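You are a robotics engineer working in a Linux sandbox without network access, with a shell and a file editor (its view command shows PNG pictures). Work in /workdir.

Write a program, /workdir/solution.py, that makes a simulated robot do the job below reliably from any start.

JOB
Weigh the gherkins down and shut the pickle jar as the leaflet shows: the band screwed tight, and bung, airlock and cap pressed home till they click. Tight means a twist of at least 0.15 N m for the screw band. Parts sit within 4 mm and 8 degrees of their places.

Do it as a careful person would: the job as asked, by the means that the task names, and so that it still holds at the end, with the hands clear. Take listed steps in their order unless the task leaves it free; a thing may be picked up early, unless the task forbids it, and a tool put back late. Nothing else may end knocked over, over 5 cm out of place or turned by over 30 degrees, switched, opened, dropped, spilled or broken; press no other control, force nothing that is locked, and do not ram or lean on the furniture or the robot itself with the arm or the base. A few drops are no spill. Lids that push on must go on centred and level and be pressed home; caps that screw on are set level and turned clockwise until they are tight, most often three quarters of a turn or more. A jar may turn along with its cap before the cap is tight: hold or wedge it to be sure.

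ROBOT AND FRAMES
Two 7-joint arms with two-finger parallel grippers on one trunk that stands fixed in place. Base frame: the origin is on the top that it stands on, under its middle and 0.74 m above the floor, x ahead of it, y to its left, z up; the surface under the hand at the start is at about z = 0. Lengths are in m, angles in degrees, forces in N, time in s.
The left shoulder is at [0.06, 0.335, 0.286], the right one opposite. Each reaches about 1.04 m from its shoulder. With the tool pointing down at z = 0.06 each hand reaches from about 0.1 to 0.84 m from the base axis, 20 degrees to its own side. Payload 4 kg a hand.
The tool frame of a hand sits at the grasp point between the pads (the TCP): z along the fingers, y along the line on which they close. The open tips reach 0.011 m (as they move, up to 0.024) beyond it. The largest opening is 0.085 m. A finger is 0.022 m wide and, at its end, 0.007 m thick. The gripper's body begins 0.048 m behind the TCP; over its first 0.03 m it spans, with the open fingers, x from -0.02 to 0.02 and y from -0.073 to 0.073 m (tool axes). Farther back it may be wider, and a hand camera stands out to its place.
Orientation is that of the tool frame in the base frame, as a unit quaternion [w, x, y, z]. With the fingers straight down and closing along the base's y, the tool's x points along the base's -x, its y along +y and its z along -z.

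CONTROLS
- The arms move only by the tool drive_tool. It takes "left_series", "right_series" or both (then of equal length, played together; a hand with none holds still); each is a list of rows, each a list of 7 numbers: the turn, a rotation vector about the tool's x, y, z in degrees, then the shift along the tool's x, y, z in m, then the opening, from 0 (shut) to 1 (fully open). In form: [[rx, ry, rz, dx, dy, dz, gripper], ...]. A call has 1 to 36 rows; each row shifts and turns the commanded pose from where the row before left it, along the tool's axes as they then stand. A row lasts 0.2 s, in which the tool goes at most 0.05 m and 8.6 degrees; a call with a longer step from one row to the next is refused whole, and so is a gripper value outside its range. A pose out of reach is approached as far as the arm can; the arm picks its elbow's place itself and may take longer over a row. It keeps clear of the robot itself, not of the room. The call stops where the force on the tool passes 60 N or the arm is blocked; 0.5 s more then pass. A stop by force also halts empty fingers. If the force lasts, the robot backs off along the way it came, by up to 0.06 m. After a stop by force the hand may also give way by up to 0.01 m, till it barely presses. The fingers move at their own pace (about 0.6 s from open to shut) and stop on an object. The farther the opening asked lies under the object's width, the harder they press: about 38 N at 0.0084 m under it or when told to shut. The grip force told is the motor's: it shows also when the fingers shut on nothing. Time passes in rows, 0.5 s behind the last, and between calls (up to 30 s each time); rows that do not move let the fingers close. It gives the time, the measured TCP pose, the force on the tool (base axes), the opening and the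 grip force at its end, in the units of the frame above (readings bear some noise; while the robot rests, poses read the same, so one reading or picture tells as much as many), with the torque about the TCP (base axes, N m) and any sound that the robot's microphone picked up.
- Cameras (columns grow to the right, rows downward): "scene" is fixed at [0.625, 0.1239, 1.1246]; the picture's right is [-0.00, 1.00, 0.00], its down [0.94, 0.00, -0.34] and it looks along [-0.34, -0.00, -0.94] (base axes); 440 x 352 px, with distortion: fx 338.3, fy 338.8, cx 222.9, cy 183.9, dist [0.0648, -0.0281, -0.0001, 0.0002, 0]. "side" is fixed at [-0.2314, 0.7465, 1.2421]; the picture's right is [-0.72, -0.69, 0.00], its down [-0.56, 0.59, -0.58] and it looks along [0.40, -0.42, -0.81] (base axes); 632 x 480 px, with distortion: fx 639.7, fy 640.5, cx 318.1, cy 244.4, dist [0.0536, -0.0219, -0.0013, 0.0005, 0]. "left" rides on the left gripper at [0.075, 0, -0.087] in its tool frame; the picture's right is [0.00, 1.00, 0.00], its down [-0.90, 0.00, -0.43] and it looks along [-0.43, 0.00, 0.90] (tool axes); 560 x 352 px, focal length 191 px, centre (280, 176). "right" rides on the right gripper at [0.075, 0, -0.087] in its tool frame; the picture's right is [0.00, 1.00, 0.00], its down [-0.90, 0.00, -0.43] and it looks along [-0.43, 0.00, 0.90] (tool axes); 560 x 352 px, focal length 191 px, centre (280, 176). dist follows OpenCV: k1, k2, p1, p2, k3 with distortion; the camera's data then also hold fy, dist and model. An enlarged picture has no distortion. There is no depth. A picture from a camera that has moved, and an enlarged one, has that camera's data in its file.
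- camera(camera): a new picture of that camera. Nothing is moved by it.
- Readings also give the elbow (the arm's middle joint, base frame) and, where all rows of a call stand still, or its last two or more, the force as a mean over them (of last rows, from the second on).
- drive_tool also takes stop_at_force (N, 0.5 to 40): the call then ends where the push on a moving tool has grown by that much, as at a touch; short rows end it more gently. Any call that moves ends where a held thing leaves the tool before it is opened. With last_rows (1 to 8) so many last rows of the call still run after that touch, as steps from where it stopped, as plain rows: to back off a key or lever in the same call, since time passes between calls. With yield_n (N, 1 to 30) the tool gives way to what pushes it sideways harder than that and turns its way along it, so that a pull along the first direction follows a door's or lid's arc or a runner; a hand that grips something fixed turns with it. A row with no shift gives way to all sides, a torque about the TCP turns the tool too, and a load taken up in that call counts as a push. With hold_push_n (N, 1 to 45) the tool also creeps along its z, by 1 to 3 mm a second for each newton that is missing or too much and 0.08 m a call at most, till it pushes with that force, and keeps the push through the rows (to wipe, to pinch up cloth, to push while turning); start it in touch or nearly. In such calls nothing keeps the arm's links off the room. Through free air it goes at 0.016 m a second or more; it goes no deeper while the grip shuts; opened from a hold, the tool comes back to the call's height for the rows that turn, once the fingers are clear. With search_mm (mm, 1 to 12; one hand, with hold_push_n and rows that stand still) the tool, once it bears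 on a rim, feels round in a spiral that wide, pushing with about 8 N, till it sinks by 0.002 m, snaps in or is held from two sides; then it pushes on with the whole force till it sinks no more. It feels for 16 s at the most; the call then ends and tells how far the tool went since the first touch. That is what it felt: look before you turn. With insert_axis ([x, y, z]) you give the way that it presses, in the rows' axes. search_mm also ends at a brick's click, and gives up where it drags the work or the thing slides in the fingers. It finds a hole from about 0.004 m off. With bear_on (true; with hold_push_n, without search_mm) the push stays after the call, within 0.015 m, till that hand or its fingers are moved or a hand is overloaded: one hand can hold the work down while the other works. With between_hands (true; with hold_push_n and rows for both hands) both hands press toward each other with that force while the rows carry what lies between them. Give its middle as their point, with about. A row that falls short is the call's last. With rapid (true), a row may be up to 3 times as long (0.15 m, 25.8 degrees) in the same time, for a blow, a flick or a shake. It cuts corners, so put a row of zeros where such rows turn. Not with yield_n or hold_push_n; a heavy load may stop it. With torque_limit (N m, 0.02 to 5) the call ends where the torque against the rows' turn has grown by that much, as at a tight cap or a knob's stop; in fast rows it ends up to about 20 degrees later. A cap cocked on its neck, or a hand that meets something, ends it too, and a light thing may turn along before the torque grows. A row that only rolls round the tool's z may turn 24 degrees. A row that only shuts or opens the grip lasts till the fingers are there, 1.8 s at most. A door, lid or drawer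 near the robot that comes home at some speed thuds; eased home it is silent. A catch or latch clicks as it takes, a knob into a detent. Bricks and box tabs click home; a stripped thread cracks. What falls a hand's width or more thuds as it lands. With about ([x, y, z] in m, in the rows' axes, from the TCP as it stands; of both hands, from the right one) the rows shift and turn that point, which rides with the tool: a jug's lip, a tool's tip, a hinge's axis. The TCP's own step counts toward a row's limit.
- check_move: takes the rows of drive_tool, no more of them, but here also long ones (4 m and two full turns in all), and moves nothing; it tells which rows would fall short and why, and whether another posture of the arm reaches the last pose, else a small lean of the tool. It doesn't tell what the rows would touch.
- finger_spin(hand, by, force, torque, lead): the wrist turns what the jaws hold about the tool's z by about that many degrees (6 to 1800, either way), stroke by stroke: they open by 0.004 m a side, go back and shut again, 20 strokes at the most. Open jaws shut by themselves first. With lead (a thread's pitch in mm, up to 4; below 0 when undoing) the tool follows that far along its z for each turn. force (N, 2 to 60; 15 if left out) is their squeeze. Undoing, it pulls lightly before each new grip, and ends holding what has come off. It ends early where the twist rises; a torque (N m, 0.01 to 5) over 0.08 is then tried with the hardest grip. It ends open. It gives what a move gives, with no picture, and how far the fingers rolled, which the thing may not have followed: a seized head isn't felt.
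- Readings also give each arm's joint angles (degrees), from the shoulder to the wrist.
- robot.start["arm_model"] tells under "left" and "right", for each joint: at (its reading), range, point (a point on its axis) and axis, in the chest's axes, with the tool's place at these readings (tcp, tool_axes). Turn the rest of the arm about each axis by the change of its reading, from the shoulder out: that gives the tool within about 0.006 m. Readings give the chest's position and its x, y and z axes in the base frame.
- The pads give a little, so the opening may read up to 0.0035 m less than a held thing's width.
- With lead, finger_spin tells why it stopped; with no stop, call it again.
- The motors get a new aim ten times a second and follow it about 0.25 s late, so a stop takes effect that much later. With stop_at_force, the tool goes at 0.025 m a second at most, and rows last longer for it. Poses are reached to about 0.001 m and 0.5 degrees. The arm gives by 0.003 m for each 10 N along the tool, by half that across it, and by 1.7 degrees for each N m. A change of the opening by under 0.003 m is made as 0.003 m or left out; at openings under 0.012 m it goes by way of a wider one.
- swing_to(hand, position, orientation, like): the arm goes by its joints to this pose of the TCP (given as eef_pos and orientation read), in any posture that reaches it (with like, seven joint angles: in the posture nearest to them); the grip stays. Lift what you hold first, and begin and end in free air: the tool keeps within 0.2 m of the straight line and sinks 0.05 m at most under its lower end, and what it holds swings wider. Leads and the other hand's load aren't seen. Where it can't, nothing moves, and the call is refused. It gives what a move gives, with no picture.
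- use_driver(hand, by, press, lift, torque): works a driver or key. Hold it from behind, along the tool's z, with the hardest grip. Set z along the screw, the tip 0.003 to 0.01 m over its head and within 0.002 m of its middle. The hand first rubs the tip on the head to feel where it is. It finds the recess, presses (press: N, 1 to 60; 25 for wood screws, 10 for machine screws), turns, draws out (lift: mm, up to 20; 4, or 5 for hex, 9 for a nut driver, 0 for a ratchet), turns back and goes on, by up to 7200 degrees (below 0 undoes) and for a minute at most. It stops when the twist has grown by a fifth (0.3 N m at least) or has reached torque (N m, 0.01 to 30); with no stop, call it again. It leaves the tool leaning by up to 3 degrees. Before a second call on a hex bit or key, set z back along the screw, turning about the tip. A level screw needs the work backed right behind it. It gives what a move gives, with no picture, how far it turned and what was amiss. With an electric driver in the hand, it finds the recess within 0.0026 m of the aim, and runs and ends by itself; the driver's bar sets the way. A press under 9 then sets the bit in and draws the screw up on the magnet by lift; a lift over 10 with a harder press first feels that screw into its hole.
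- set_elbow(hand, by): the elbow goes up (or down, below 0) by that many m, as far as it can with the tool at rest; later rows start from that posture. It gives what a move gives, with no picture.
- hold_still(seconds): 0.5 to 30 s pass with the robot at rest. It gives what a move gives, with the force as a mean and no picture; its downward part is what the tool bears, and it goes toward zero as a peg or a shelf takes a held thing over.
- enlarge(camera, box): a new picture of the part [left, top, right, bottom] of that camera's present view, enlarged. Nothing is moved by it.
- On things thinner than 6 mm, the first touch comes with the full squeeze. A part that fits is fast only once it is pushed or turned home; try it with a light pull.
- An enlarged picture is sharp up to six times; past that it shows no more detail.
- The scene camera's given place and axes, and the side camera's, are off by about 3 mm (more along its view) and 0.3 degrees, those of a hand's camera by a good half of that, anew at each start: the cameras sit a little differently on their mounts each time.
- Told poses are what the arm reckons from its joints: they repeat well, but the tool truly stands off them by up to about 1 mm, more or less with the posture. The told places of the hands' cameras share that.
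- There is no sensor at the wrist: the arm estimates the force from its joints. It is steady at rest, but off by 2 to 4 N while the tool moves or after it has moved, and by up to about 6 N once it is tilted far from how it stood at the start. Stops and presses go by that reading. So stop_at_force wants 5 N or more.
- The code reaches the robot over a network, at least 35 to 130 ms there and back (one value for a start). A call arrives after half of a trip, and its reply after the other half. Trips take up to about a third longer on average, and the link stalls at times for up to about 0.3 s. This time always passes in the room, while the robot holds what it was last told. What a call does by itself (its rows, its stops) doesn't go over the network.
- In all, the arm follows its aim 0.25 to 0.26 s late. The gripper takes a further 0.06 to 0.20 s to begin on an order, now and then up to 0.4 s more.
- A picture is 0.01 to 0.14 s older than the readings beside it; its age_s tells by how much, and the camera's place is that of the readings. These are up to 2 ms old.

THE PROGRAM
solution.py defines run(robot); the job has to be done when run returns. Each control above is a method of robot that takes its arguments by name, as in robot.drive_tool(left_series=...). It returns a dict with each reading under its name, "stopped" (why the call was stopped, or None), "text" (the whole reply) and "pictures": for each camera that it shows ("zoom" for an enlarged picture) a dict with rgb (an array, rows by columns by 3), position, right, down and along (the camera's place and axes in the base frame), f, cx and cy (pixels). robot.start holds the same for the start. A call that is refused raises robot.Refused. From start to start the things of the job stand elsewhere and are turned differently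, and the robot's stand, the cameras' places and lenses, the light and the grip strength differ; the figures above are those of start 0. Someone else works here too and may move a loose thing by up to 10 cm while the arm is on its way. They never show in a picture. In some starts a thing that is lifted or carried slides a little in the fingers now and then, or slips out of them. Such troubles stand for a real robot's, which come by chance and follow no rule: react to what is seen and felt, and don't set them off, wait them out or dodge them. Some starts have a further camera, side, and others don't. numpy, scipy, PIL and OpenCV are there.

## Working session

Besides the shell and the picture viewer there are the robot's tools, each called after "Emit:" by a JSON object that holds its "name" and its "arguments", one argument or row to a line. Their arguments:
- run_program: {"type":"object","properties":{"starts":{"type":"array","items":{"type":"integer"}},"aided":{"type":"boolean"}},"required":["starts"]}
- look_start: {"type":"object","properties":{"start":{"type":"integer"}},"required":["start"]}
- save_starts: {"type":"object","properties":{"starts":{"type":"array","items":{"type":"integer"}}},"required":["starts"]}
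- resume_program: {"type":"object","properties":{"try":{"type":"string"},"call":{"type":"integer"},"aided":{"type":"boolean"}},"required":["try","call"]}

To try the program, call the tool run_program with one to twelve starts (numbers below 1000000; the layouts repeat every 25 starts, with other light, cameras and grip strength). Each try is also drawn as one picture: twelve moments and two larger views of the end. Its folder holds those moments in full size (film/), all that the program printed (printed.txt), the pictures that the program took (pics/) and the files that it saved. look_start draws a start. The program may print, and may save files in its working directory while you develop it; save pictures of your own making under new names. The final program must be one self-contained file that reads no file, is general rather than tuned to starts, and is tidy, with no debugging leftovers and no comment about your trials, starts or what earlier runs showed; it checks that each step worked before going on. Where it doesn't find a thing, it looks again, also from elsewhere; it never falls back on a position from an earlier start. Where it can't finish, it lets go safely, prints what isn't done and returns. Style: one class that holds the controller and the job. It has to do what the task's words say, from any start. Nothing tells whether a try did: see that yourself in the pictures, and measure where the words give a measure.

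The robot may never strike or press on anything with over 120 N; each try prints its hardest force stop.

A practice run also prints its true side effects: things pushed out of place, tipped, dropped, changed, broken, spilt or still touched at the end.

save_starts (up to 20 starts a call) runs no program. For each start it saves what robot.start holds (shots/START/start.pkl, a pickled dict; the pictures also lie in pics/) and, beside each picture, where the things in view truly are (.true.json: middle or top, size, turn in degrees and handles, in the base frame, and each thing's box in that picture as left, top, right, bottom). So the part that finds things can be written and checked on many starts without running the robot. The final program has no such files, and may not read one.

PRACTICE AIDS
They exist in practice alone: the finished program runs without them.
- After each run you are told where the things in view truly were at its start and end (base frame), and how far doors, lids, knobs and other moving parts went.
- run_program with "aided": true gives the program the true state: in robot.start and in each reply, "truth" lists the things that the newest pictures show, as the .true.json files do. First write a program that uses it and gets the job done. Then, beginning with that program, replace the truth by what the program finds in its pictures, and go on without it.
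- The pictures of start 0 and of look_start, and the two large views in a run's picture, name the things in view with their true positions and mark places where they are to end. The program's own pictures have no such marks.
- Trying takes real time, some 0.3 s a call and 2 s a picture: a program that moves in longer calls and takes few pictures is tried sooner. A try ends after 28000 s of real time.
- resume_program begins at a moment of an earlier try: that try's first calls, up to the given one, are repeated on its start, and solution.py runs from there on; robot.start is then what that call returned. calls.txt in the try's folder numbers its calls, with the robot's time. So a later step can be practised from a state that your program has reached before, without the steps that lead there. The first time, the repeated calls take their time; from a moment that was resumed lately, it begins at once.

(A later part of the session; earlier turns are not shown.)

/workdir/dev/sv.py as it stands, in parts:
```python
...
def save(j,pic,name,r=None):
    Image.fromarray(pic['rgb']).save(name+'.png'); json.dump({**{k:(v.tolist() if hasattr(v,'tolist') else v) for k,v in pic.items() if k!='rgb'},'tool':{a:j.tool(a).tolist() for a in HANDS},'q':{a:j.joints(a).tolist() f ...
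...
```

View /workdir/tmp/m48.png

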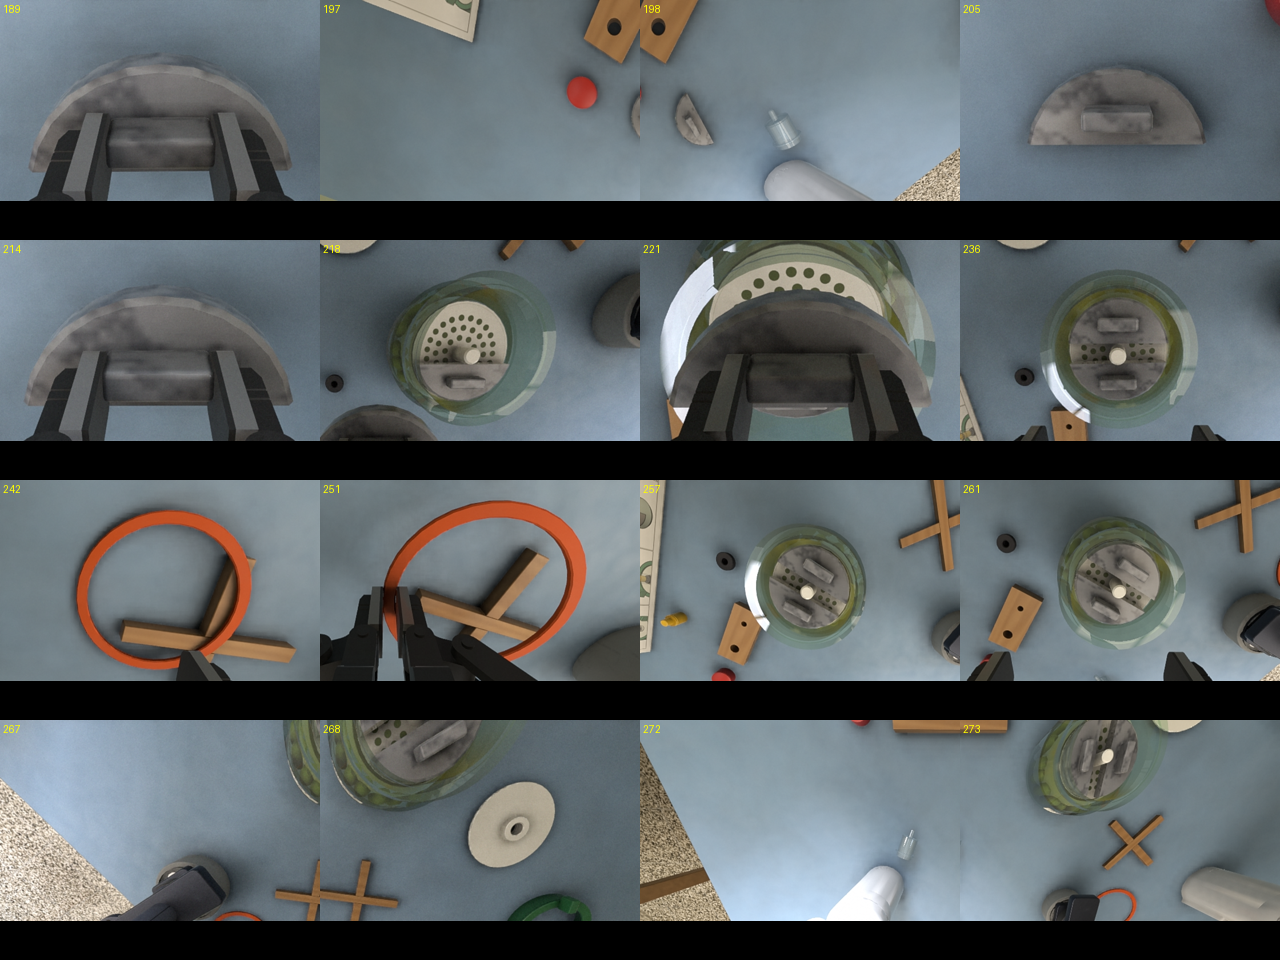

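```bash
cd /workdir && python - <<'E'
for s in [20,21,22,23,24,45,46,47,48,49,103,106]:
    rows=[l.split() for l in open(f'runs/070_start{s}/calls.txt')]
    pairs=[(int(a[0]),float(a[1])) for a,b in zip(rows,rows[1:]) if a[3]=='enlarge' and b[3]=='enlarge']
    print(s,len(pairs),[round(t) for _,t in pairs])
E
python - <<'E'
from PIL import Image, ImageDraw
import glob,os
for s in [22,23,45,46,49,106]:
    fs=sorted(glob.glob(f'/workdir/runs/070_start{s}/pics/*_zoom.png'))[20:]
    W,H=150,112;C=11
    m=Image.new('RGB',(W*C,H*((len(fs)+C-1)//C)))
    for i,f in enumerate(fs):
        im=Image.open(f).convert('RGB'); im.thumbnail((W,H))
        ImageDraw.Draw(im).text((3,3),os.path.basename(f)[:3],fill=(255,255,0))
        m.paste(im,((i%C)*W,(i//C)*H))
    m.save(f'/workdir/tmp/all{s}.png')
for name,ss in (('A',[22,23]),('B',[45,46]),('C',[49,106])):
    ims=[Image.open(f'/workdir/tmp/all{s}.png') for s in ss]
    m=Image.new('RGB',(ims[0].width,sum(i.height for i in ims)+20),(255,255,255))
    m.paste(ims[0],(0,0)); m.paste(ims[1],(0,ims[0].height+20)); m.save(f'/workdir/tmp/all{name}.png')
E
```

```text
20 10 [22, 23, 28, 33, 36, 43, 45, 50, 54, 58]
21 10 [22, 24, 29, 34, 37, 45, 46, 52, 57, 60]
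22 11 [21, 22, 28, 32, 36, 43, 44, 50, 54, 57, 356]
23 10 [22, 23, 28, 32, 36, 43, 44, 50, 54, 57]
24 10 [22, 23, 29, 33, 37, 44, 45, 51, 55, 59]
45 11 [22, 23, 28, 32, 36, 43, 44, 50, 54, 57, 262]
46 11 [22, 23, 28, 33, 36, 43, 45, 50, 54, 58, 614]
47 10 [23, 24, 30, 34, 38, 46, 48, 53, 58, 61]
48 20 [21, 22, 27, 31, 35, 42, 43, 48, 52, 56, 293, 426, 435, 440, 444, 447, 454, 460, 464, 467]
49 10 [22, 23, 28, 32, 36, 43, 44, 50, 54, 57]
103 10 [22, 23, 28, 32, 36, 43, 44, 50, 54, 57]
106 12 [22, 23, 29, 33, 36, 44, 45, 50, 55, 58, 265, 336]
```

View /workdir/tmp/allA.png

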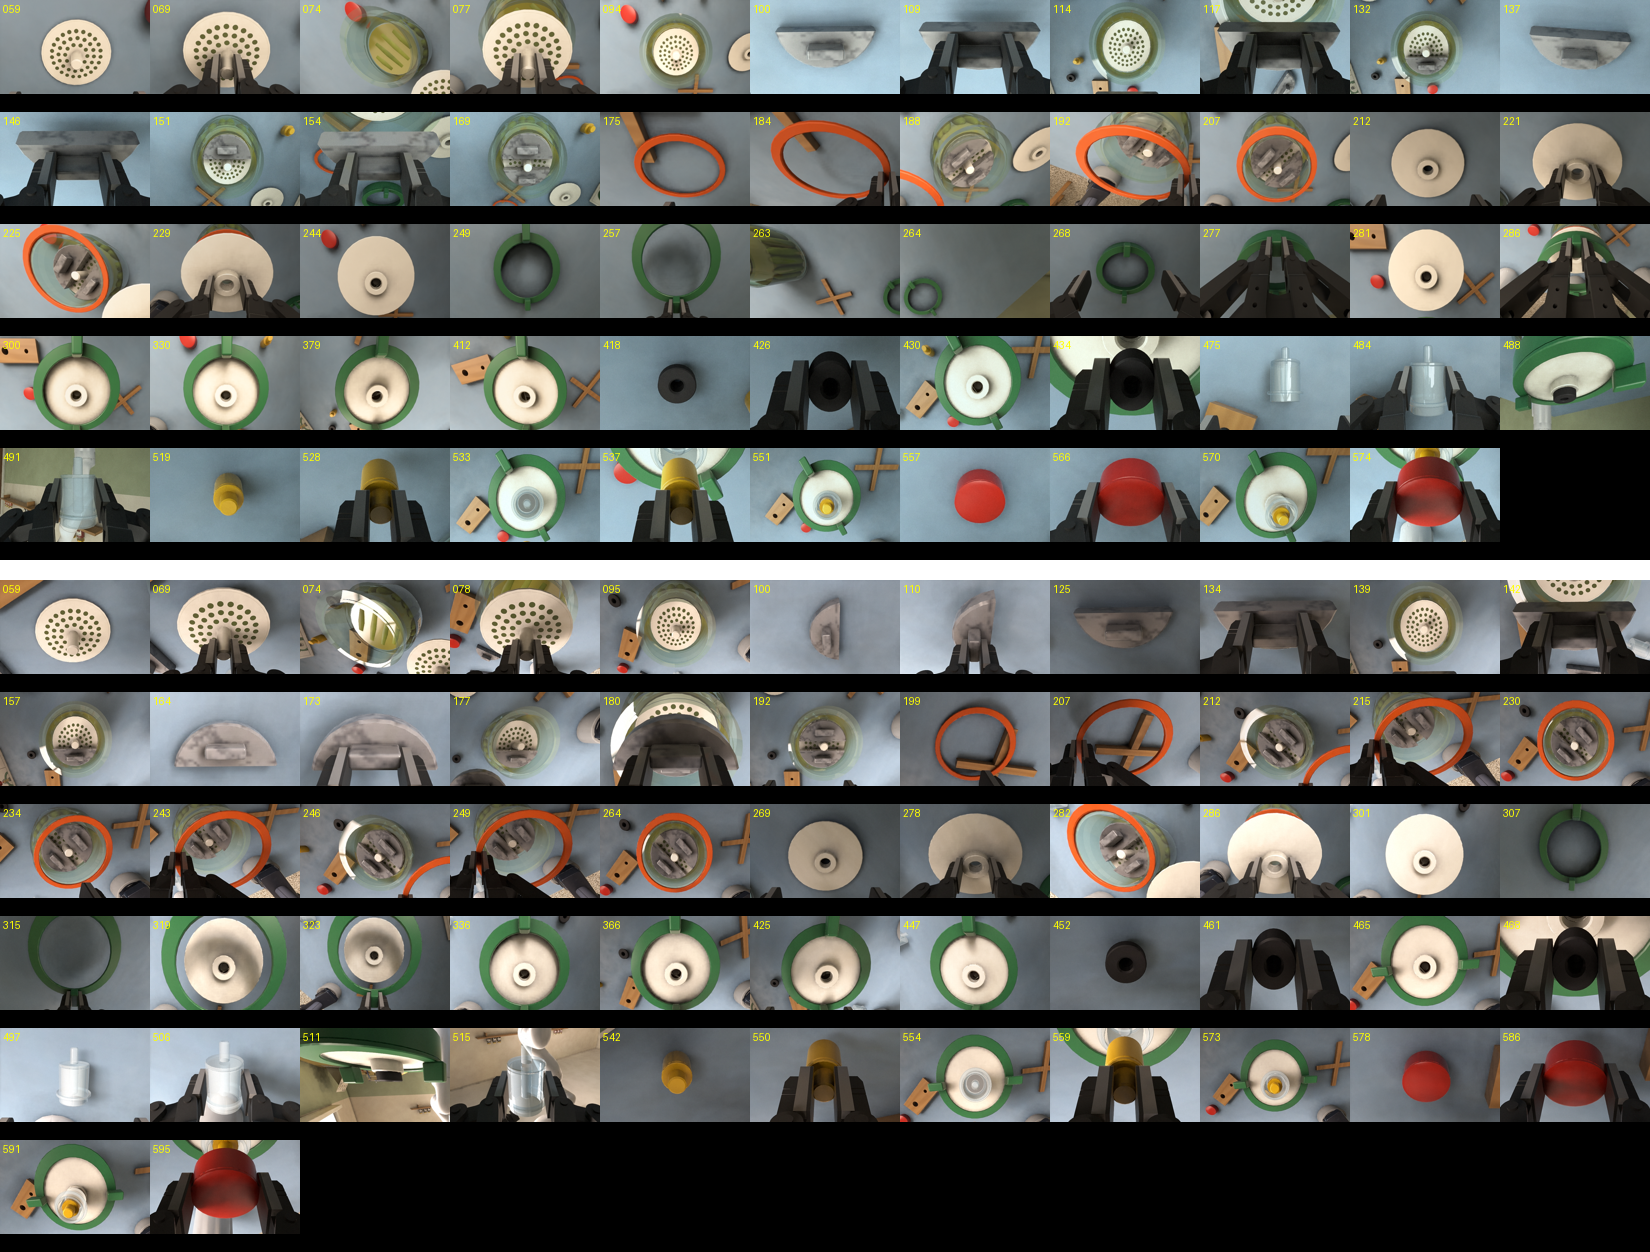

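View /workdir/tmp/allB.png

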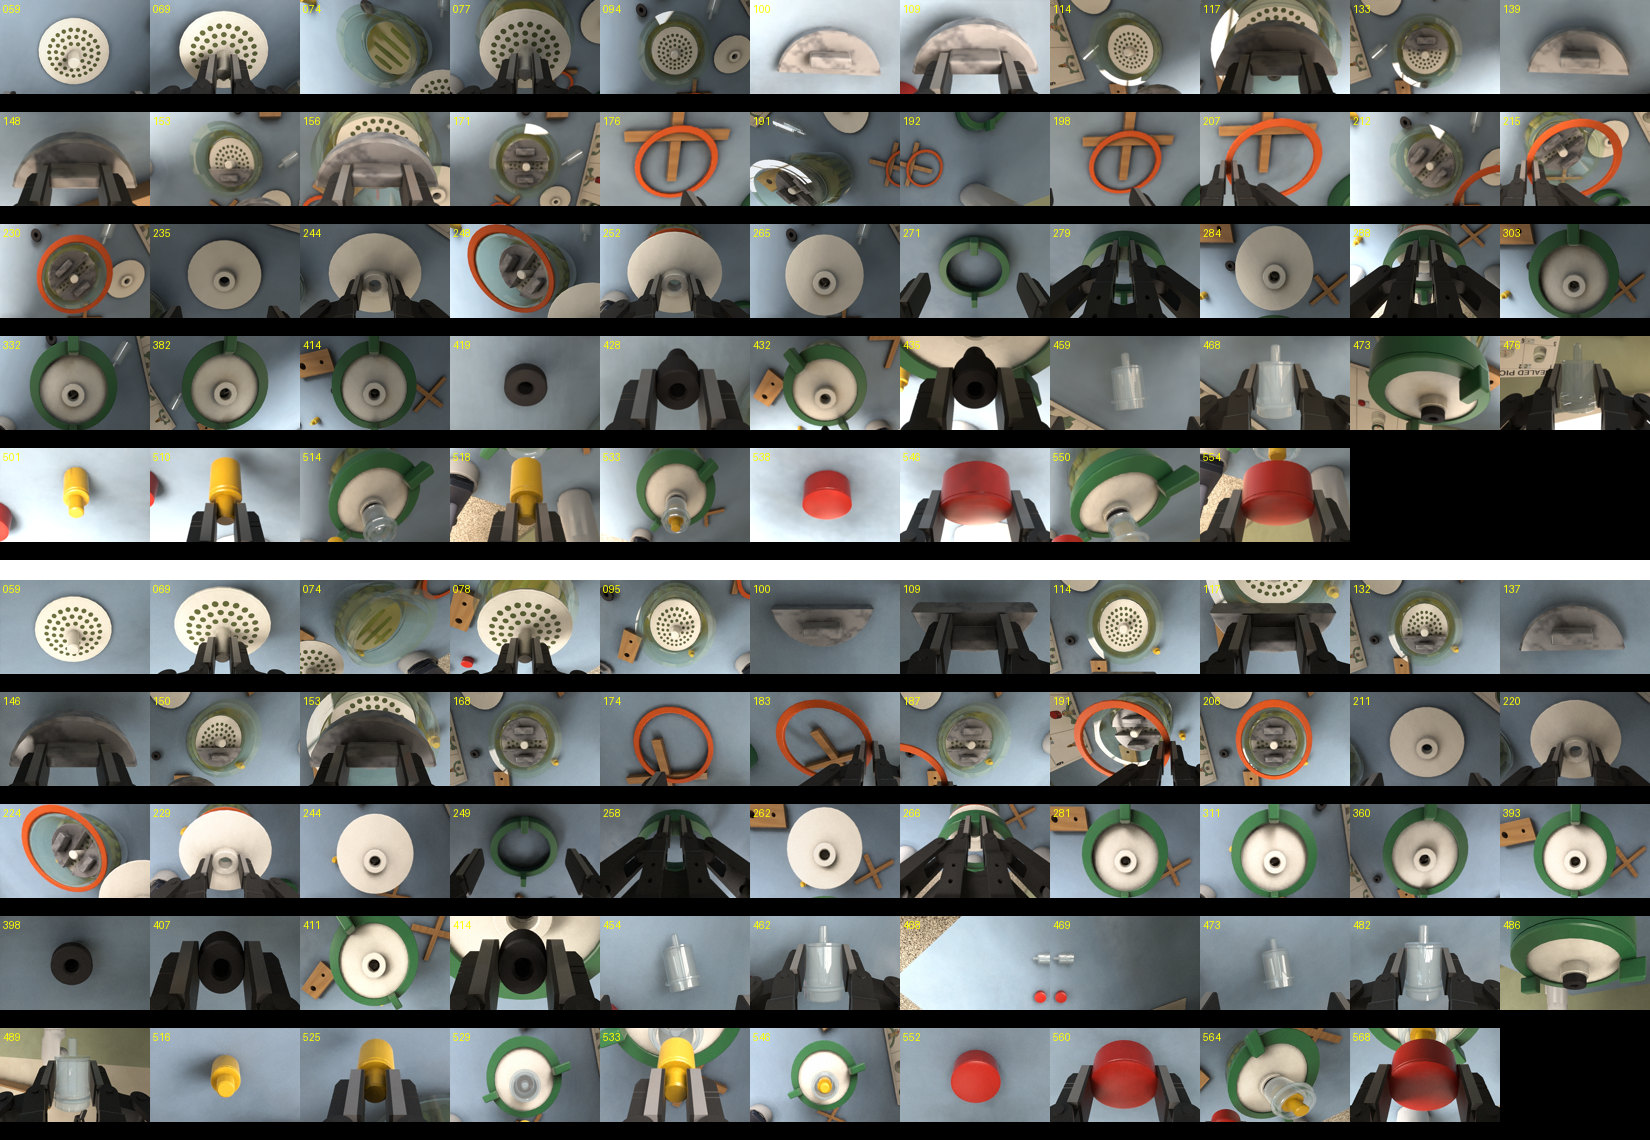

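View /workdir/tmp/allC.png

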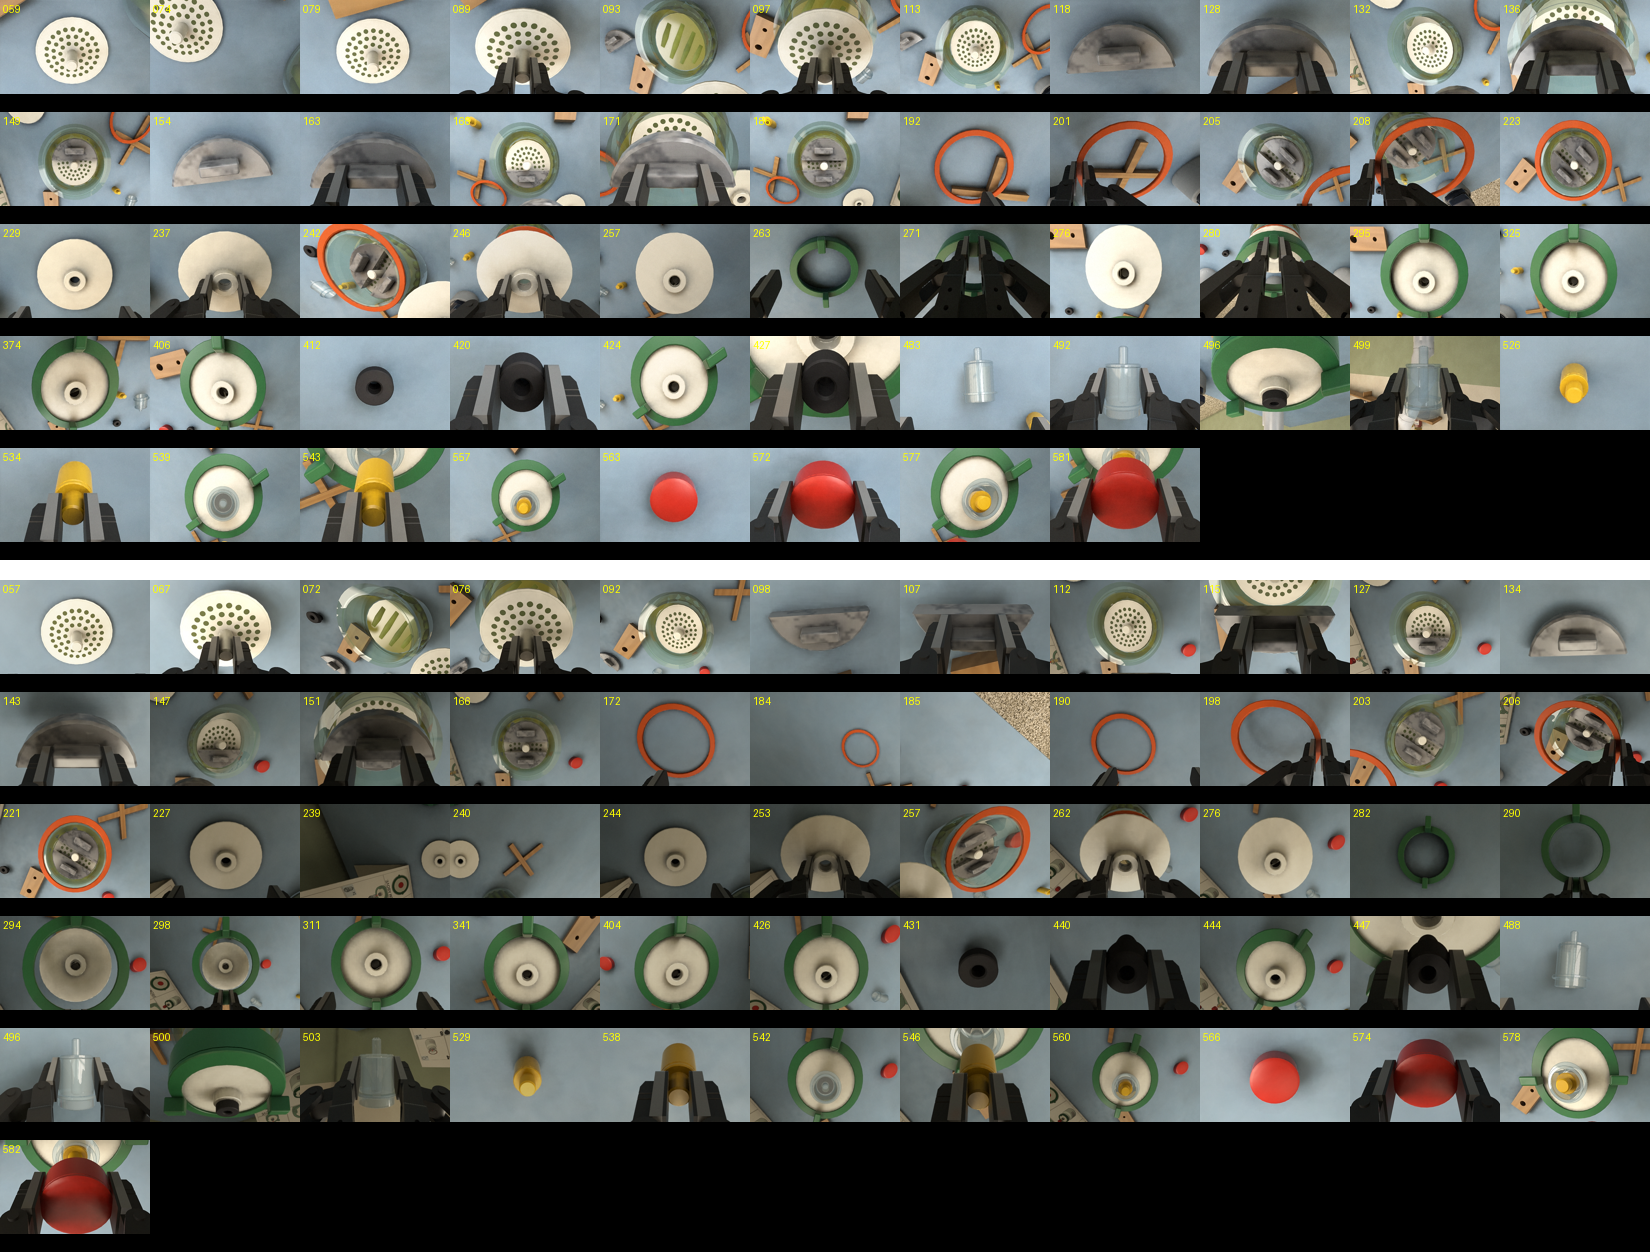

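Emit:
{"name": "run_program", "arguments": {
  "starts": [108,109,110,112,113,114,115,116,117,118,119,122],
  "aided": false
}}

```text
start 108: the program ran to its end; ended at 811 s after 534 calls; force stops 0; side effects: none; picture: runs/071_start108/film.png
truly, at the start (base frame, m): pressing grid middle [0.32, 0.167, 0.018], turned 115.0 degrees; marble weight middle [0.4, 0.45, 0.016], turned -8.0 degrees; marble weight middle [0.339, 0.326, 0.016], turned -121.0 degrees; rubber seal middle [0.181, -0.189, 0.009], turned -18.0 degrees; jar lid middle [0.489, -0.088, 0.013], turned -175.0 degrees; airlock float middle [0.156, 0.083, 0.022], turned -39.0 degrees; screw band middle [0.428, -0.397, 0.023], turned 145.0 degrees; rubber bung middle [0.222, -0.02, 0.011], turned 136.0 degrees; airlock cup middle [0.216, 0.059, 0.018], turned 141.0 degrees; airlock cap middle [0.455, 0.297, 0.012], turned -96.0 degrees; pickle jar middle [0.34, 0.0, 0.088], turned -90.0 degrees; leaflet middle [0.674, -0.032, 0.133], turned -88.0 degrees; seal holder middle [0.263, -0.182, 0.006], turned -53.0 degrees; airlock holder middle [0.43, 0.17, 0.01], turned -90.0 degrees
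truly, at the end (base frame, m): pressing grid middle [0.34, 0.0, 0.144], turned 84.0 degrees; marble weight middle [0.338, -0.028, 0.146], turned -93.0 degrees; marble weight middle [0.341, 0.027, 0.146], turned 88.0 degrees; rubber seal middle [0.338, 0.002, 0.174], turned 41.0 degrees; jar lid middle [0.338, 0.001, 0.18], turned -161.0 degrees; airlock float middle [0.338, 0.001, 0.235], turned -70.0 degrees; screw band middle [0.339, 0.001, 0.181], turned 168.0 degrees; rubber bung middle [0.338, 0.001, 0.191], turned -154.0 degrees; airlock cup middle [0.338, 0.001, 0.217], turned 43.0 degrees; airlock cap middle [0.338, 0.001, 0.251], turned -141.0 degrees
The gherkins are weighed down and the jar is shut.

start 109: the program ran to its end; ended at 832 s after 561 calls; force stops 0; side effects: none; picture: runs/071_start109/film.png
truly, at the start (base frame, m): pressing grid middle [0.296, -0.185, 0.018], turned -120.0 degrees; marble weight middle [0.144, 0.087, 0.016], turned -8.0 degrees; marble weight middle [0.289, 0.206, 0.016], turned 110.0 degrees; rubber seal middle [0.729, -0.158, 0.002], turned 126.0 degrees; jar lid middle [0.661, 0.166, 0.013], turned 2.0 degrees; airlock float middle [0.063, 0.107, 0.022], turned 85.0 degrees; screw band middle [0.841, 0.243, 0.023], turned -72.0 degrees; rubber bung middle [0.426, 0.195, 0.011], turned -65.0 degrees; airlock cup middle [0.16, 0.309, 0.018], turned -93.0 degrees; airlock cap middle [0.081, -0.08, 0.012], turned -116.0 degrees; leaflet middle [0.494, 0.381, 0.133], turned 2.0 degrees; pickle jar middle [0.5, 0.04, 0.088], turned 0.0 degrees; airlock holder middle [0.33, 0.13, 0.01], turned 0.0 degrees
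truly, at the end (base frame, m): pressing grid middle [0.501, 0.04, 0.144], turned -105.0 degrees; marble weight middle [0.527, 0.04, 0.146], turned 0.0 degrees; marble weight middle [0.474, 0.04, 0.146], turned -180.0 degrees; rubber seal middle [0.501, 0.039, 0.174], turned -160.0 degrees; jar lid middle [0.501, 0.039, 0.18], turned -12.0 degrees; airlock float middle [0.5, 0.039, 0.235], turned 21.0 degrees; screw band middle [0.501, 0.039, 0.182], turned -126.0 degrees; rubber bung middle [0.501, 0.039, 0.192], turned -99.0 degrees; airlock cup middle [0.501, 0.039, 0.217], turned 134.0 degrees; airlock cap middle [0.501, 0.039, 0.251], turned -70.0 degrees
The gherkins are weighed down and the jar is shut.

start 110: the program ran to its end; ended at 1000 s after 565 calls; force stops 0; side effects: none; picture: runs/071_start110/film.png
truly, at the start (base frame, m): pressing grid middle [0.065, 0.107, 0.018], turned -88.0 degrees; marble weight middle [0.448, 0.194, 0.016], turned 5.0 degrees; marble weight middle [0.419, 0.385, 0.016], turned 99.0 degrees; rubber seal middle [0.053, -0.183, 0.002], turned -173.0 degrees; jar lid middle [0.468, -0.178, 0.013], turned -92.0 degrees; airlock float middle [0.532, 0.205, 0.022], turned 47.0 degrees; screw band middle [0.456, -0.369, 0.023], turned -1.0 degrees; rubber bung middle [0.149, 0.324, 0.011], turned 69.0 degrees; airlock cup middle [0.447, -0.059, 0.018], turned -150.0 degrees; airlock cap middle [0.473, 0.033, 0.012], turned -152.0 degrees; pickle jar middle [0.29, -0.05, 0.088], turned -90.0 degrees; leaflet middle [0.654, -0.149, 0.133], turned -87.0 degrees; airlock holder middle [0.38, 0.12, 0.01], turned -90.0 degrees; seal holder middle [0.235, -0.22, 0.006], turned -45.0 degrees
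truly, at the end (base frame, m): pressing grid middle [0.294, -0.043, 0.144], turned -138.0 degrees; marble weight middle [0.289, -0.07, 0.146], turned -99.0 degrees; marble weight middle [0.298, -0.015, 0.146], turned 80.0 degrees; rubber seal middle [0.292, -0.043, 0.174], turned 176.0 degrees; jar lid middle [0.292, -0.043, 0.18], turned -73.0 degrees; airlock float middle [0.292, -0.042, 0.235], turned 1.0 degrees; screw band middle [0.292, -0.042, 0.181], turned 26.0 degrees; rubber bung middle [0.292, -0.043, 0.191], turned 100.0 degrees; airlock cup middle [0.292, -0.043, 0.217], turned -156.0 degrees; airlock cap middle [0.292, -0.043, 0.251], turned 178.0 degrees
The gherkins are weighed down and the jar is shut.

start 112: the program ran to its end; ended at 806 s after 540 calls; force stops 0; side effects: none; picture: runs/071_start112/film.png
truly, at the start (base frame, m): pressing grid middle [0.155, -0.009, 0.018], turned 80.0 degrees; marble weight middle [0.467, 0.194, 0.016], turned 115.0 degrees; marble weight middle [0.599, 0.272, 0.016], turned 32.0 degrees; rubber seal middle [0.245, -0.385, 0.009], turned 171.0 degrees; jar lid middle [0.49, -0.272, 0.013], turned -95.0 degrees; airlock float middle [0.496, -0.047, 0.022], turned -92.0 degrees; screw band middle [0.567, -0.438, 0.023], turned 11.0 degrees; rubber bung middle [0.338, 0.174, 0.011], turned -104.0 degrees; airlock cup middle [0.513, -0.105, 0.018], turned 78.0 degrees; airlock cap middle [0.529, 0.103, 0.012], turned -146.0 degrees; pickle jar middle [0.34, -0.1, 0.088], turned -90.0 degrees; airlock holder middle [0.43, 0.07, 0.01], turned -90.0 degrees; seal holder middle [0.284, -0.314, 0.006], turned -36.0 degrees; leaflet middle [0.674, -0.098, 0.133], turned -90.0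 degrees
truly, at the end (base frame, m): pressing grid middle [0.343, -0.092, 0.144], turned 44.0 degrees; marble weight middle [0.347, -0.064, 0.146], turned 85.0 degrees; marble weight middle [0.341, -0.12, 0.146], turned -95.0 degrees; rubber seal middle [0.342, -0.092, 0.174], turned 172.0 degrees; jar lid middle [0.342, -0.092, 0.18], turned -70.0 degrees; airlock float middle [0.343, -0.093, 0.235], turned -78.0 degrees; screw band middle [0.342, -0.092, 0.181], turned 31.0 degrees; rubber bung middle [0.342, -0.092, 0.192], turned -158.0 degrees; airlock cup middle [0.342, -0.092, 0.217], turned 167.0 degrees; airlock cap middle [0.342, -0.092, 0.251], turned -164.0 degrees
The gherkins are weighed down and the jar is shut.

start 113: the program ran to its end; ended at 892 s after 550 calls; force stops 0; side effects: none; picture: runs/071_start113/film.png
truly, at the start (base frame, m): pressing grid middle [0.228, 0.242, 0.018], turned -106.0 degrees; marble weight middle [0.384, 0.468, 0.016], turned 175.0 degrees; marble weight middle [0.202, 0.392, 0.016], turned -68.0 degrees; rubber seal middle [0.148, -0.16, 0.009], turned 117.0 degrees; jar lid middle [0.41, -0.11, 0.013], turned -88.0 degrees; airlock float middle [0.192, 0.508, 0.022], turned -5.0 degrees; screw band middle [0.323, -0.355, 0.023], turned -174.0 degrees; rubber bung middle [0.133, 0.215, 0.011], turned 126.0 degrees; airlock cup middle [0.435, 0.048, 0.018], turned 97.0 degrees; airlock cap middle [0.141, 0.125, 0.012], turned -52.0 degrees; leaflet middle [0.606, 0.138, 0.133], turned -95.0 degrees; airlock holder middle [0.38, 0.22, 0.01], turned -90.0 degrees; pickle jar middle [0.29, 0.05, 0.088], turned -90.0 degrees; seal holder middle [0.205, -0.144, 0.006], turned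 -43.0 degrees
truly, at the end (base frame, m): pressing grid middle [0.29, 0.051, 0.144], turned -139.0 degrees; marble weight middle [0.291, 0.079, 0.146], turned 87.0 degrees; marble weight middle [0.289, 0.024, 0.146], turned -92.0 degrees; rubber seal middle [0.29, 0.051, 0.174], turned -155.0 degrees; jar lid middle [0.289, 0.051, 0.18], turned -61.0 degrees; airlock float middle [0.289, 0.051, 0.235], turned -49.0 degrees; screw band middle [0.29, 0.051, 0.181], turned 123.0 degrees; rubber bung middle [0.289, 0.051, 0.191], turned 115.0 degrees; airlock cup middle [0.289, 0.051, 0.217], turned 42.0 degrees; airlock cap middle [0.289, 0.051, 0.251], turned -68.0 degrees
The gherkins are weighed down and the jar is shut.

start 114: the program ran to its end; ended at 776 s after 527 calls; force stops 0; side effects: none; picture: runs/071_start114/film.png
truly, at the start (base frame, m): pressing grid middle [0.152, 0.177, 0.018], turned 117.0 degrees; marble weight middle [0.622, 0.338, 0.016], turned 88.0 degrees; marble weight middle [0.498, 0.096, 0.016], turned -29.0 degrees; rubber seal middle [0.209, -0.191, 0.009], turned -105.0 degrees; jar lid middle [0.473, -0.137, 0.013], turned -91.0 degrees; airlock float middle [0.485, -0.038, 0.022], turned 68.0 degrees; screw band middle [0.595, -0.316, 0.023], turned 156.0 degrees; rubber bung middle [0.267, 0.253, 0.011], turned 47.0 degrees; airlock cup middle [0.178, 0.367, 0.018], turned -112.0 degrees; airlock cap middle [0.49, 0.429, 0.012], turned 165.0 degrees; pickle jar middle [0.34, 0.05, 0.088], turned -90.0 degrees; leaflet middle [0.675, 0.04, 0.133], turned -92.0 degrees; seal holder middle [0.279, -0.133, 0.006], turned -40.0 degrees; airlock holder middle [0.43, 0.22, 0.01], turned -90.0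 degrees
truly, at the end (base frame, m): pressing grid middle [0.339, 0.052, 0.144], turned 100.0 degrees; marble weight middle [0.341, 0.082, 0.146], turned 87.0 degrees; marble weight middle [0.337, 0.023, 0.146], turned -93.0 degrees; rubber seal middle [0.34, 0.052, 0.174], turned -138.0 degrees; jar lid middle [0.339, 0.052, 0.18], turned -64.0 degrees; airlock float middle [0.339, 0.052, 0.235], turned 68.0 degrees; screw band middle [0.339, 0.052, 0.181], turned -131.0 degrees; rubber bung middle [0.339, 0.052, 0.192], turned 22.0 degrees; airlock cup middle [0.339, 0.052, 0.217], turned -127.0 degrees; airlock cap middle [0.339, 0.052, 0.251], turned 105.0 degrees
The gherkins are weighed down and the jar is shut.

start 115: the program ran to its end; ended at 825 s after 528 calls; force stops 0; side effects: none; picture: runs/071_start115/film.png
truly, at the start (base frame, m): pressing grid middle [0.295, 0.169, 0.018], turned -174.0 degrees; marble weight middle [0.474, 0.325, 0.016], turned 134.0 degrees; marble weight middle [0.157, 0.19, 0.016], turned 88.0 degrees; rubber seal middle [0.1, -0.127, 0.009], turned -3.0 degrees; jar lid middle [0.505, 0.001, 0.013], turned 110.0 degrees; airlock float middle [0.367, 0.431, 0.022], turned 167.0 degrees; screw band middle [0.405, -0.409, 0.023], turned -69.0 degrees; rubber bung middle [0.38, 0.132, 0.011], turned 1.0 degrees; airlock cup middle [0.516, 0.16, 0.018], turned 156.0 degrees; airlock cap middle [0.229, 0.269, 0.012], turned 160.0 degrees; airlock holder middle [0.43, 0.17, 0.01], turned -90.0 degrees; pickle jar middle [0.34, 0.0, 0.088], turned -90.0 degrees; leaflet middle [0.711, 0.029, 0.133], turned -90.0 degrees
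truly, at the end (base frame, m): pressing grid middle [0.341, 0.0, 0.144], turned 156.0 degrees; marble weight middle [0.34, -0.027, 0.146], turned -91.0 degrees; marble weight middle [0.34, 0.027, 0.146], turned 89.0 degrees; jar lid middle [0.339, 0.001, 0.18], turned 108.0 degrees; airlock float middle [0.339, 0.001, 0.235], turned 105.0 degrees; screw band middle [0.34, 0.0, 0.181], turned -99.0 degrees; rubber bung middle [0.339, 0.001, 0.191], turned -68.0 degrees; airlock cup middle [0.339, 0.001, 0.217], turned -167.0 degrees; airlock cap middle [0.339, 0.001, 0.251], turned -175.0 degrees
The gherkins are weighed down and the jar is shut.

start 116: the program ran to its end; ended at 787 s after 535 calls; force stops 0; side effects: none; picture: runs/071_start116/film.png
truly, at the start (base frame, m): pressing grid middle [0.133, 0.087, 0.018], turned 76.0 degrees; marble weight middle [0.475, 0.222, 0.016], turned 116.0 degrees; marble weight middle [0.454, 0.073, 0.016], turned -175.0 degrees; rubber seal middle [0.234, -0.311, 0.01], turned -66.0 degrees; jar lid middle [0.455, -0.266, 0.013], turned -107.0 degrees; airlock float middle [0.45, -0.01, 0.022], turned 5.0 degrees; screw band middle [0.412, -0.523, 0.023], turned -124.0 degrees; rubber bung middle [0.28, 0.336, 0.011], turned 30.0 degrees; airlock cup middle [0.277, 0.128, 0.018], turned -168.0 degrees; airlock cap middle [0.098, 0.222, 0.012], turned -131.0 degrees; airlock holder middle [0.38, 0.07, 0.01], turned -90.0 degrees; leaflet middle [0.664, -0.05, 0.133], turned -90.0 degrees; pickle jar middle [0.29, -0.1, 0.088], turned -90.0 degrees; seal holder middle [0.241, -0.276, 0.006], turned -11.0 degrees
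truly, at the end (base frame, m): pressing grid middle [0.292, -0.094, 0.144], turned 41.0 degrees; marble weight middle [0.294, -0.066, 0.146], turned 84.0 degrees; marble weight middle [0.289, -0.121, 0.146], turned -96.0 degrees; rubber seal middle [0.292, -0.095, 0.174], turned -87.0 degrees; jar lid middle [0.291, -0.095, 0.18], turned -82.0 degrees; airlock float middle [0.292, -0.093, 0.235], turned 6.0 degrees; screw band middle [0.291, -0.095, 0.181], turned -149.0 degrees; rubber bung middle [0.291, -0.095, 0.192], turned 14.0 degrees; airlock cup middle [0.291, -0.094, 0.217], turned 130.0 degrees; airlock cap middle [0.291, -0.094, 0.251], turned -28.0 degrees
The gherkins are weighed down and the jar is shut.

start 117: the program ran to its end; ended at 813 s after 547 calls; force stops 0; side effects: none; picture: runs/071_start117/film.png
truly, at the start (base frame, m): pressing grid middle [0.215, 0.253, 0.018], turned -18.0 degrees; marble weight middle [0.458, 0.485, 0.016], turned -6.0 degrees; marble weight middle [0.543, 0.297, 0.016], turned 154.0 degrees; rubber seal middle [0.264, -0.307, 0.002], turned 17.0 degrees; jar lid middle [0.493, -0.166, 0.013], turned -70.0 degrees; airlock float middle [0.471, 0.008, 0.022], turned 46.0 degrees; screw band middle [0.502, -0.373, 0.023], turned 178.0 degrees; rubber bung middle [0.211, 0.384, 0.011], turned -67.0 degrees; airlock cup middle [0.527, 0.171, 0.018], turned -10.0 degrees; airlock cap middle [0.348, 0.264, 0.012], turned -32.0 degrees; airlock holder middle [0.43, 0.17, 0.01], turned -90.0 degrees; pickle jar middle [0.34, 0.0, 0.088], turned -90.0 degrees; seal holder middle [0.285, -0.17, 0.006], turned -45.0 degrees; leaflet middle [0.715, -0.017, 0.133], turned -91.0 degrees
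truly, at the end (base frame, m): pressing grid middle [0.341, 0.0, 0.144], turned -49.0 degrees; marble weight middle [0.34, -0.029, 0.146], turned -91.0 degrees; marble weight middle [0.341, 0.028, 0.146], turned 89.0 degrees; rubber seal middle [0.34, 0.001, 0.174], turned 16.0 degrees; jar lid middle [0.34, 0.0, 0.18], turned -41.0 degrees; airlock float middle [0.342, 0.0, 0.235], turned 32.0 degrees; screw band middle [0.34, 0.0, 0.181], turned 169.0 degrees; rubber bung middle [0.34, 0.0, 0.192], turned -39.0 degrees; airlock cup middle [0.34, 0.0, 0.217], turned 57.0 degrees; airlock cap middle [0.341, 0.0, 0.251], turned -61.0 degrees
The gherkins are weighed down and the jar is shut.

start 118: the program ran to its end; ended at 1072 s after 679 calls; force stops 0; side effects: none; picture: runs/071_start118/film.png
truly, at the start (base frame, m): pressing grid middle [0.172, 0.111, 0.018], turned 130.0 degrees; marble weight middle [0.55, 0.327, 0.016], turned -103.0 degrees; marble weight middle [0.226, 0.409, 0.016], turned -13.0 degrees; rubber seal middle [0.228, -0.285, 0.002], turned 64.0 degrees; jar lid middle [0.512, -0.085, 0.013], turned 113.0 degrees; airlock float middle [0.304, 0.188, 0.022], turned -164.0 degrees; screw band middle [0.468, -0.425, 0.023], turned 95.0 degrees; rubber bung middle [0.137, 0.261, 0.011], turned 178.0 degrees; airlock cup middle [0.408, 0.292, 0.018], turned -61.0 degrees; airlock cap middle [0.407, 0.473, 0.012], turned -21.0 degrees; pickle jar middle [0.34, 0.0, 0.088], turned -90.0 degrees; airlock holder middle [0.43, 0.17, 0.01], turned -90.0 degrees; seal holder middle [0.285, -0.17, 0.006], turned -45.0 degrees
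truly, at the end (base frame, m): pressing grid middle [0.341, 0.0, 0.144], turned 101.0 degrees; marble weight middle [0.341, 0.028, 0.146], turned 89.0 degrees; marble weight middle [0.341, -0.027, 0.146], turned -91.0 degrees; rubber seal middle [0.341, 0.002, 0.174], turned 55.0 degrees; jar lid middle [0.341, 0.002, 0.18], turned 127.0 degrees; airlock float middle [0.341, 0.002, 0.235], turned -150.0 degrees; screw band middle [0.34, 0.002, 0.181], turned -143.0 degrees; rubber bung middle [0.341, 0.002, 0.192], turned -138.0 degrees; airlock cup middle [0.342, 0.002, 0.217], turned -136.0 degrees; airlock cap middle [0.342, 0.002, 0.251], turned -81.0 degrees
The gherkins are weighed down and the jar is shut.

start 119: the program ran to its end; ended at 811 s after 525 calls; force stops 0; side effects: none; picture: runs/071_start119/film.png
truly, at the start (base frame, m): pressing grid middle [0.283, 0.308, 0.018], turned -175.0 degrees; marble weight middle [0.432, 0.147, 0.016], turned 94.0 degrees; marble weight middle [0.309, 0.425, 0.016], turned 79.0 degrees; rubber seal middle [0.22, -0.204, 0.002], turned -96.0 degrees; jar lid middle [0.417, -0.067, 0.013], turned -91.0 degrees; airlock float middle [0.478, 0.096, 0.022], turned -144.0 degrees; screw band middle [0.454, -0.296, 0.023], turned 29.0 degrees; rubber bung middle [0.272, 0.224, 0.011], turned -7.0 degrees; airlock cup middle [0.193, 0.459, 0.018], turned 112.0 degrees; airlock cap middle [0.222, 0.556, 0.012], turned 23.0 degrees; pickle jar middle [0.29, 0.1, 0.088], turned -90.0 degrees; seal holder middle [0.235, -0.07, 0.006], turned -45.0 degrees; leaflet middle [0.635, 0.04, 0.133], turned -95.0 degrees; airlock holder middle [0.38, 0.27, 0.01], turned -90.0 degrees
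truly, at the end (base frame, m): pressing grid middle [0.291, 0.1, 0.144], turned 155.0 degrees; marble weight middle [0.29, 0.073, 0.146], turned -89.0 degrees; marble weight middle [0.29, 0.129, 0.146], turned 91.0 degrees; rubber seal middle [0.289, 0.101, 0.174], turned -113.0 degrees; jar lid middle [0.29, 0.101, 0.18], turned -61.0 degrees; airlock float middle [0.292, 0.1, 0.235], turned -158.0 degrees; screw band middle [0.289, 0.101, 0.181], turned 65.0 degrees; rubber bung middle [0.29, 0.101, 0.192], turned -68.0 degrees; airlock cup middle [0.29, 0.1, 0.217], turned 47.0 degrees; airlock cap middle [0.29, 0.1, 0.251], turned 54.0 degrees
The gherkins are weighed down and the jar is shut.

start 122: the program ran to its end; ended at 808 s after 521 calls; force stops 0; side effects: none; picture: runs/071_start122/film.png
truly, at the start (base frame, m): pressing grid middle [0.193, 0.155, 0.018], turned -34.0 degrees; marble weight middle [0.312, 0.273, 0.016], turned 155.0 degrees; marble weight middle [0.349, 0.409, 0.016], turned 99.0 degrees; rubber seal middle [0.249, -0.261, 0.009], turned -178.0 degrees; jar lid middle [0.5, -0.18, 0.013], turned 154.0 degrees; airlock float middle [0.492, 0.043, 0.022], turned -10.0 degrees; screw band middle [0.367, -0.421, 0.023], turned 86.0 degrees; rubber bung middle [0.529, 0.102, 0.011], turned 115.0 degrees; airlock cup middle [0.472, 0.289, 0.018], turned 48.0 degrees; airlock cap middle [0.312, 0.155, 0.012], turned 143.0 degrees; pickle jar middle [0.34, 0.0, 0.088], turned -90.0 degrees; seal holder middle [0.285, -0.17, 0.006], turned -45.0 degrees; leaflet middle [0.713, -0.001, 0.133], turned -89.0 degrees; airlock holder middle [0.43, 0.17, 0.01], turned -90.0 degrees
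truly, at the end (base frame, m): pressing grid middle [0.339, 0.001, 0.144], turned -62.0 degrees; marble weight middle [0.34, -0.027, 0.146], turned -89.0 degrees; marble weight middle [0.339, 0.029, 0.146], turned 91.0 degrees; rubber seal middle [0.339, 0.003, 0.174], turned -164.0 degrees; jar lid middle [0.338, 0.003, 0.18], turned -173.0 degrees; airlock float middle [0.338, 0.004, 0.235], turned -26.0 degrees; screw band middle [0.338, 0.003, 0.181], turned 53.0 degrees; rubber bung middle [0.338, 0.003, 0.191], turned 90.0 degrees; airlock cup middle [0.338, 0.003, 0.217], turned 34.0 degrees; airlock cap middle [0.338, 0.003, 0.251], turned 83.0 degrees
The gherkins are weighed down and the jar is shut.
```

```bash
cd /workdir && python - <<'E'
for s in [108,109,110,112,113,114,115,116,117,118,119,122]:
    rows=[l.split() for l in open(f'runs/071_start{s}/calls.txt')]
    pairs=[(int(a[0]),float(a[1])) for a,b in zip(rows,rows[1:]) if a[3]=='enlarge' and b[3]=='enlarge']
    print(s,sum(r[3]=='enlarge' for r in rows),len(pairs),[round(t) for _,t in pairs])
from PIL import Image, ImageDraw
import glob,os
for s in [109,110,113,115,118,117]:
    fs=sorted(glob.glob(f'/workdir/runs/071_start{s}/pics/*_zoom.png'))[20:]
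    W,H=150,100;C=11
    m=Image.new('RGB',(W*C,H*((len(fs)+C-1)//C)))
    for i,f in enumerate(fs):
        im=Image.open(f).convert('RGB'); im.thumbnail((W,H))
        ImageDraw.Draw(im).text((3,3),os.path.basename(f)[:3],fill=(255,255,0))
        m.paste(im,((i%C)*W,(i//C)*H))
    m.save(f'/workdir/tmp/all{s}.png')
for name,ss in (('A',[109,115]),('B',[110,113]),('C',[118,117])):
    ims=[Image.open(f'/workdir/tmp/all{s}.png') for s in ss]
    m=Image.new('RGB',(ims[0].width,sum(i.height for i in ims)+20),(255,255,255))
    m.paste(ims[0],(0,0)); m.paste(ims[1],(0,ims[0].height+20)); m.save(f'/workdir/tmp/all{name}.png')
E
ls -d runs/*_start{9,34,59,84} 2>/dev/null
```

```text
108 73 10 [22, 24, 29, 33, 37, 45, 46, 52, 56, 60]
109 77 10 [22, 23, 28, 33, 36, 43, 45, 50, 54, 58]
110 80 11 [22, 23, 29, 33, 36, 44, 45, 51, 55, 59, 216]
112 73 10 [22, 24, 29, 33, 37, 44, 46, 52, 56, 59]
113 72 10 [22, 24, 30, 34, 38, 46, 47, 53, 57, 61]
114 72 10 [22, 23, 28, 32, 36, 43, 44, 50, 54, 57]
115 74 11 [22, 24, 29, 34, 37, 45, 46, 52, 56, 59, 755]
116 73 10 [21, 22, 28, 32, 35, 42, 43, 49, 53, 56]
117 76 10 [23, 24, 30, 34, 38, 46, 47, 53, 57, 61]
118 97 14 [23, 24, 29, 33, 37, 44, 46, 51, 55, 59, 318, 372, 815, 855]
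119 70 10 [22, 24, 29, 34, 37, 45, 46, 52, 56, 60]
122 70 10 [23, 24, 30, 34, 38, 46, 47, 53, 57, 61]
runs/020_start9
runs/036_start9
runs/042_start9
runs/044_start34
runs/049_start59
runs/050_start59
runs/051_start59
runs/052_start59
runs/053_start59
runs/054_start59
runs/055_start59
runs/056_start84
```

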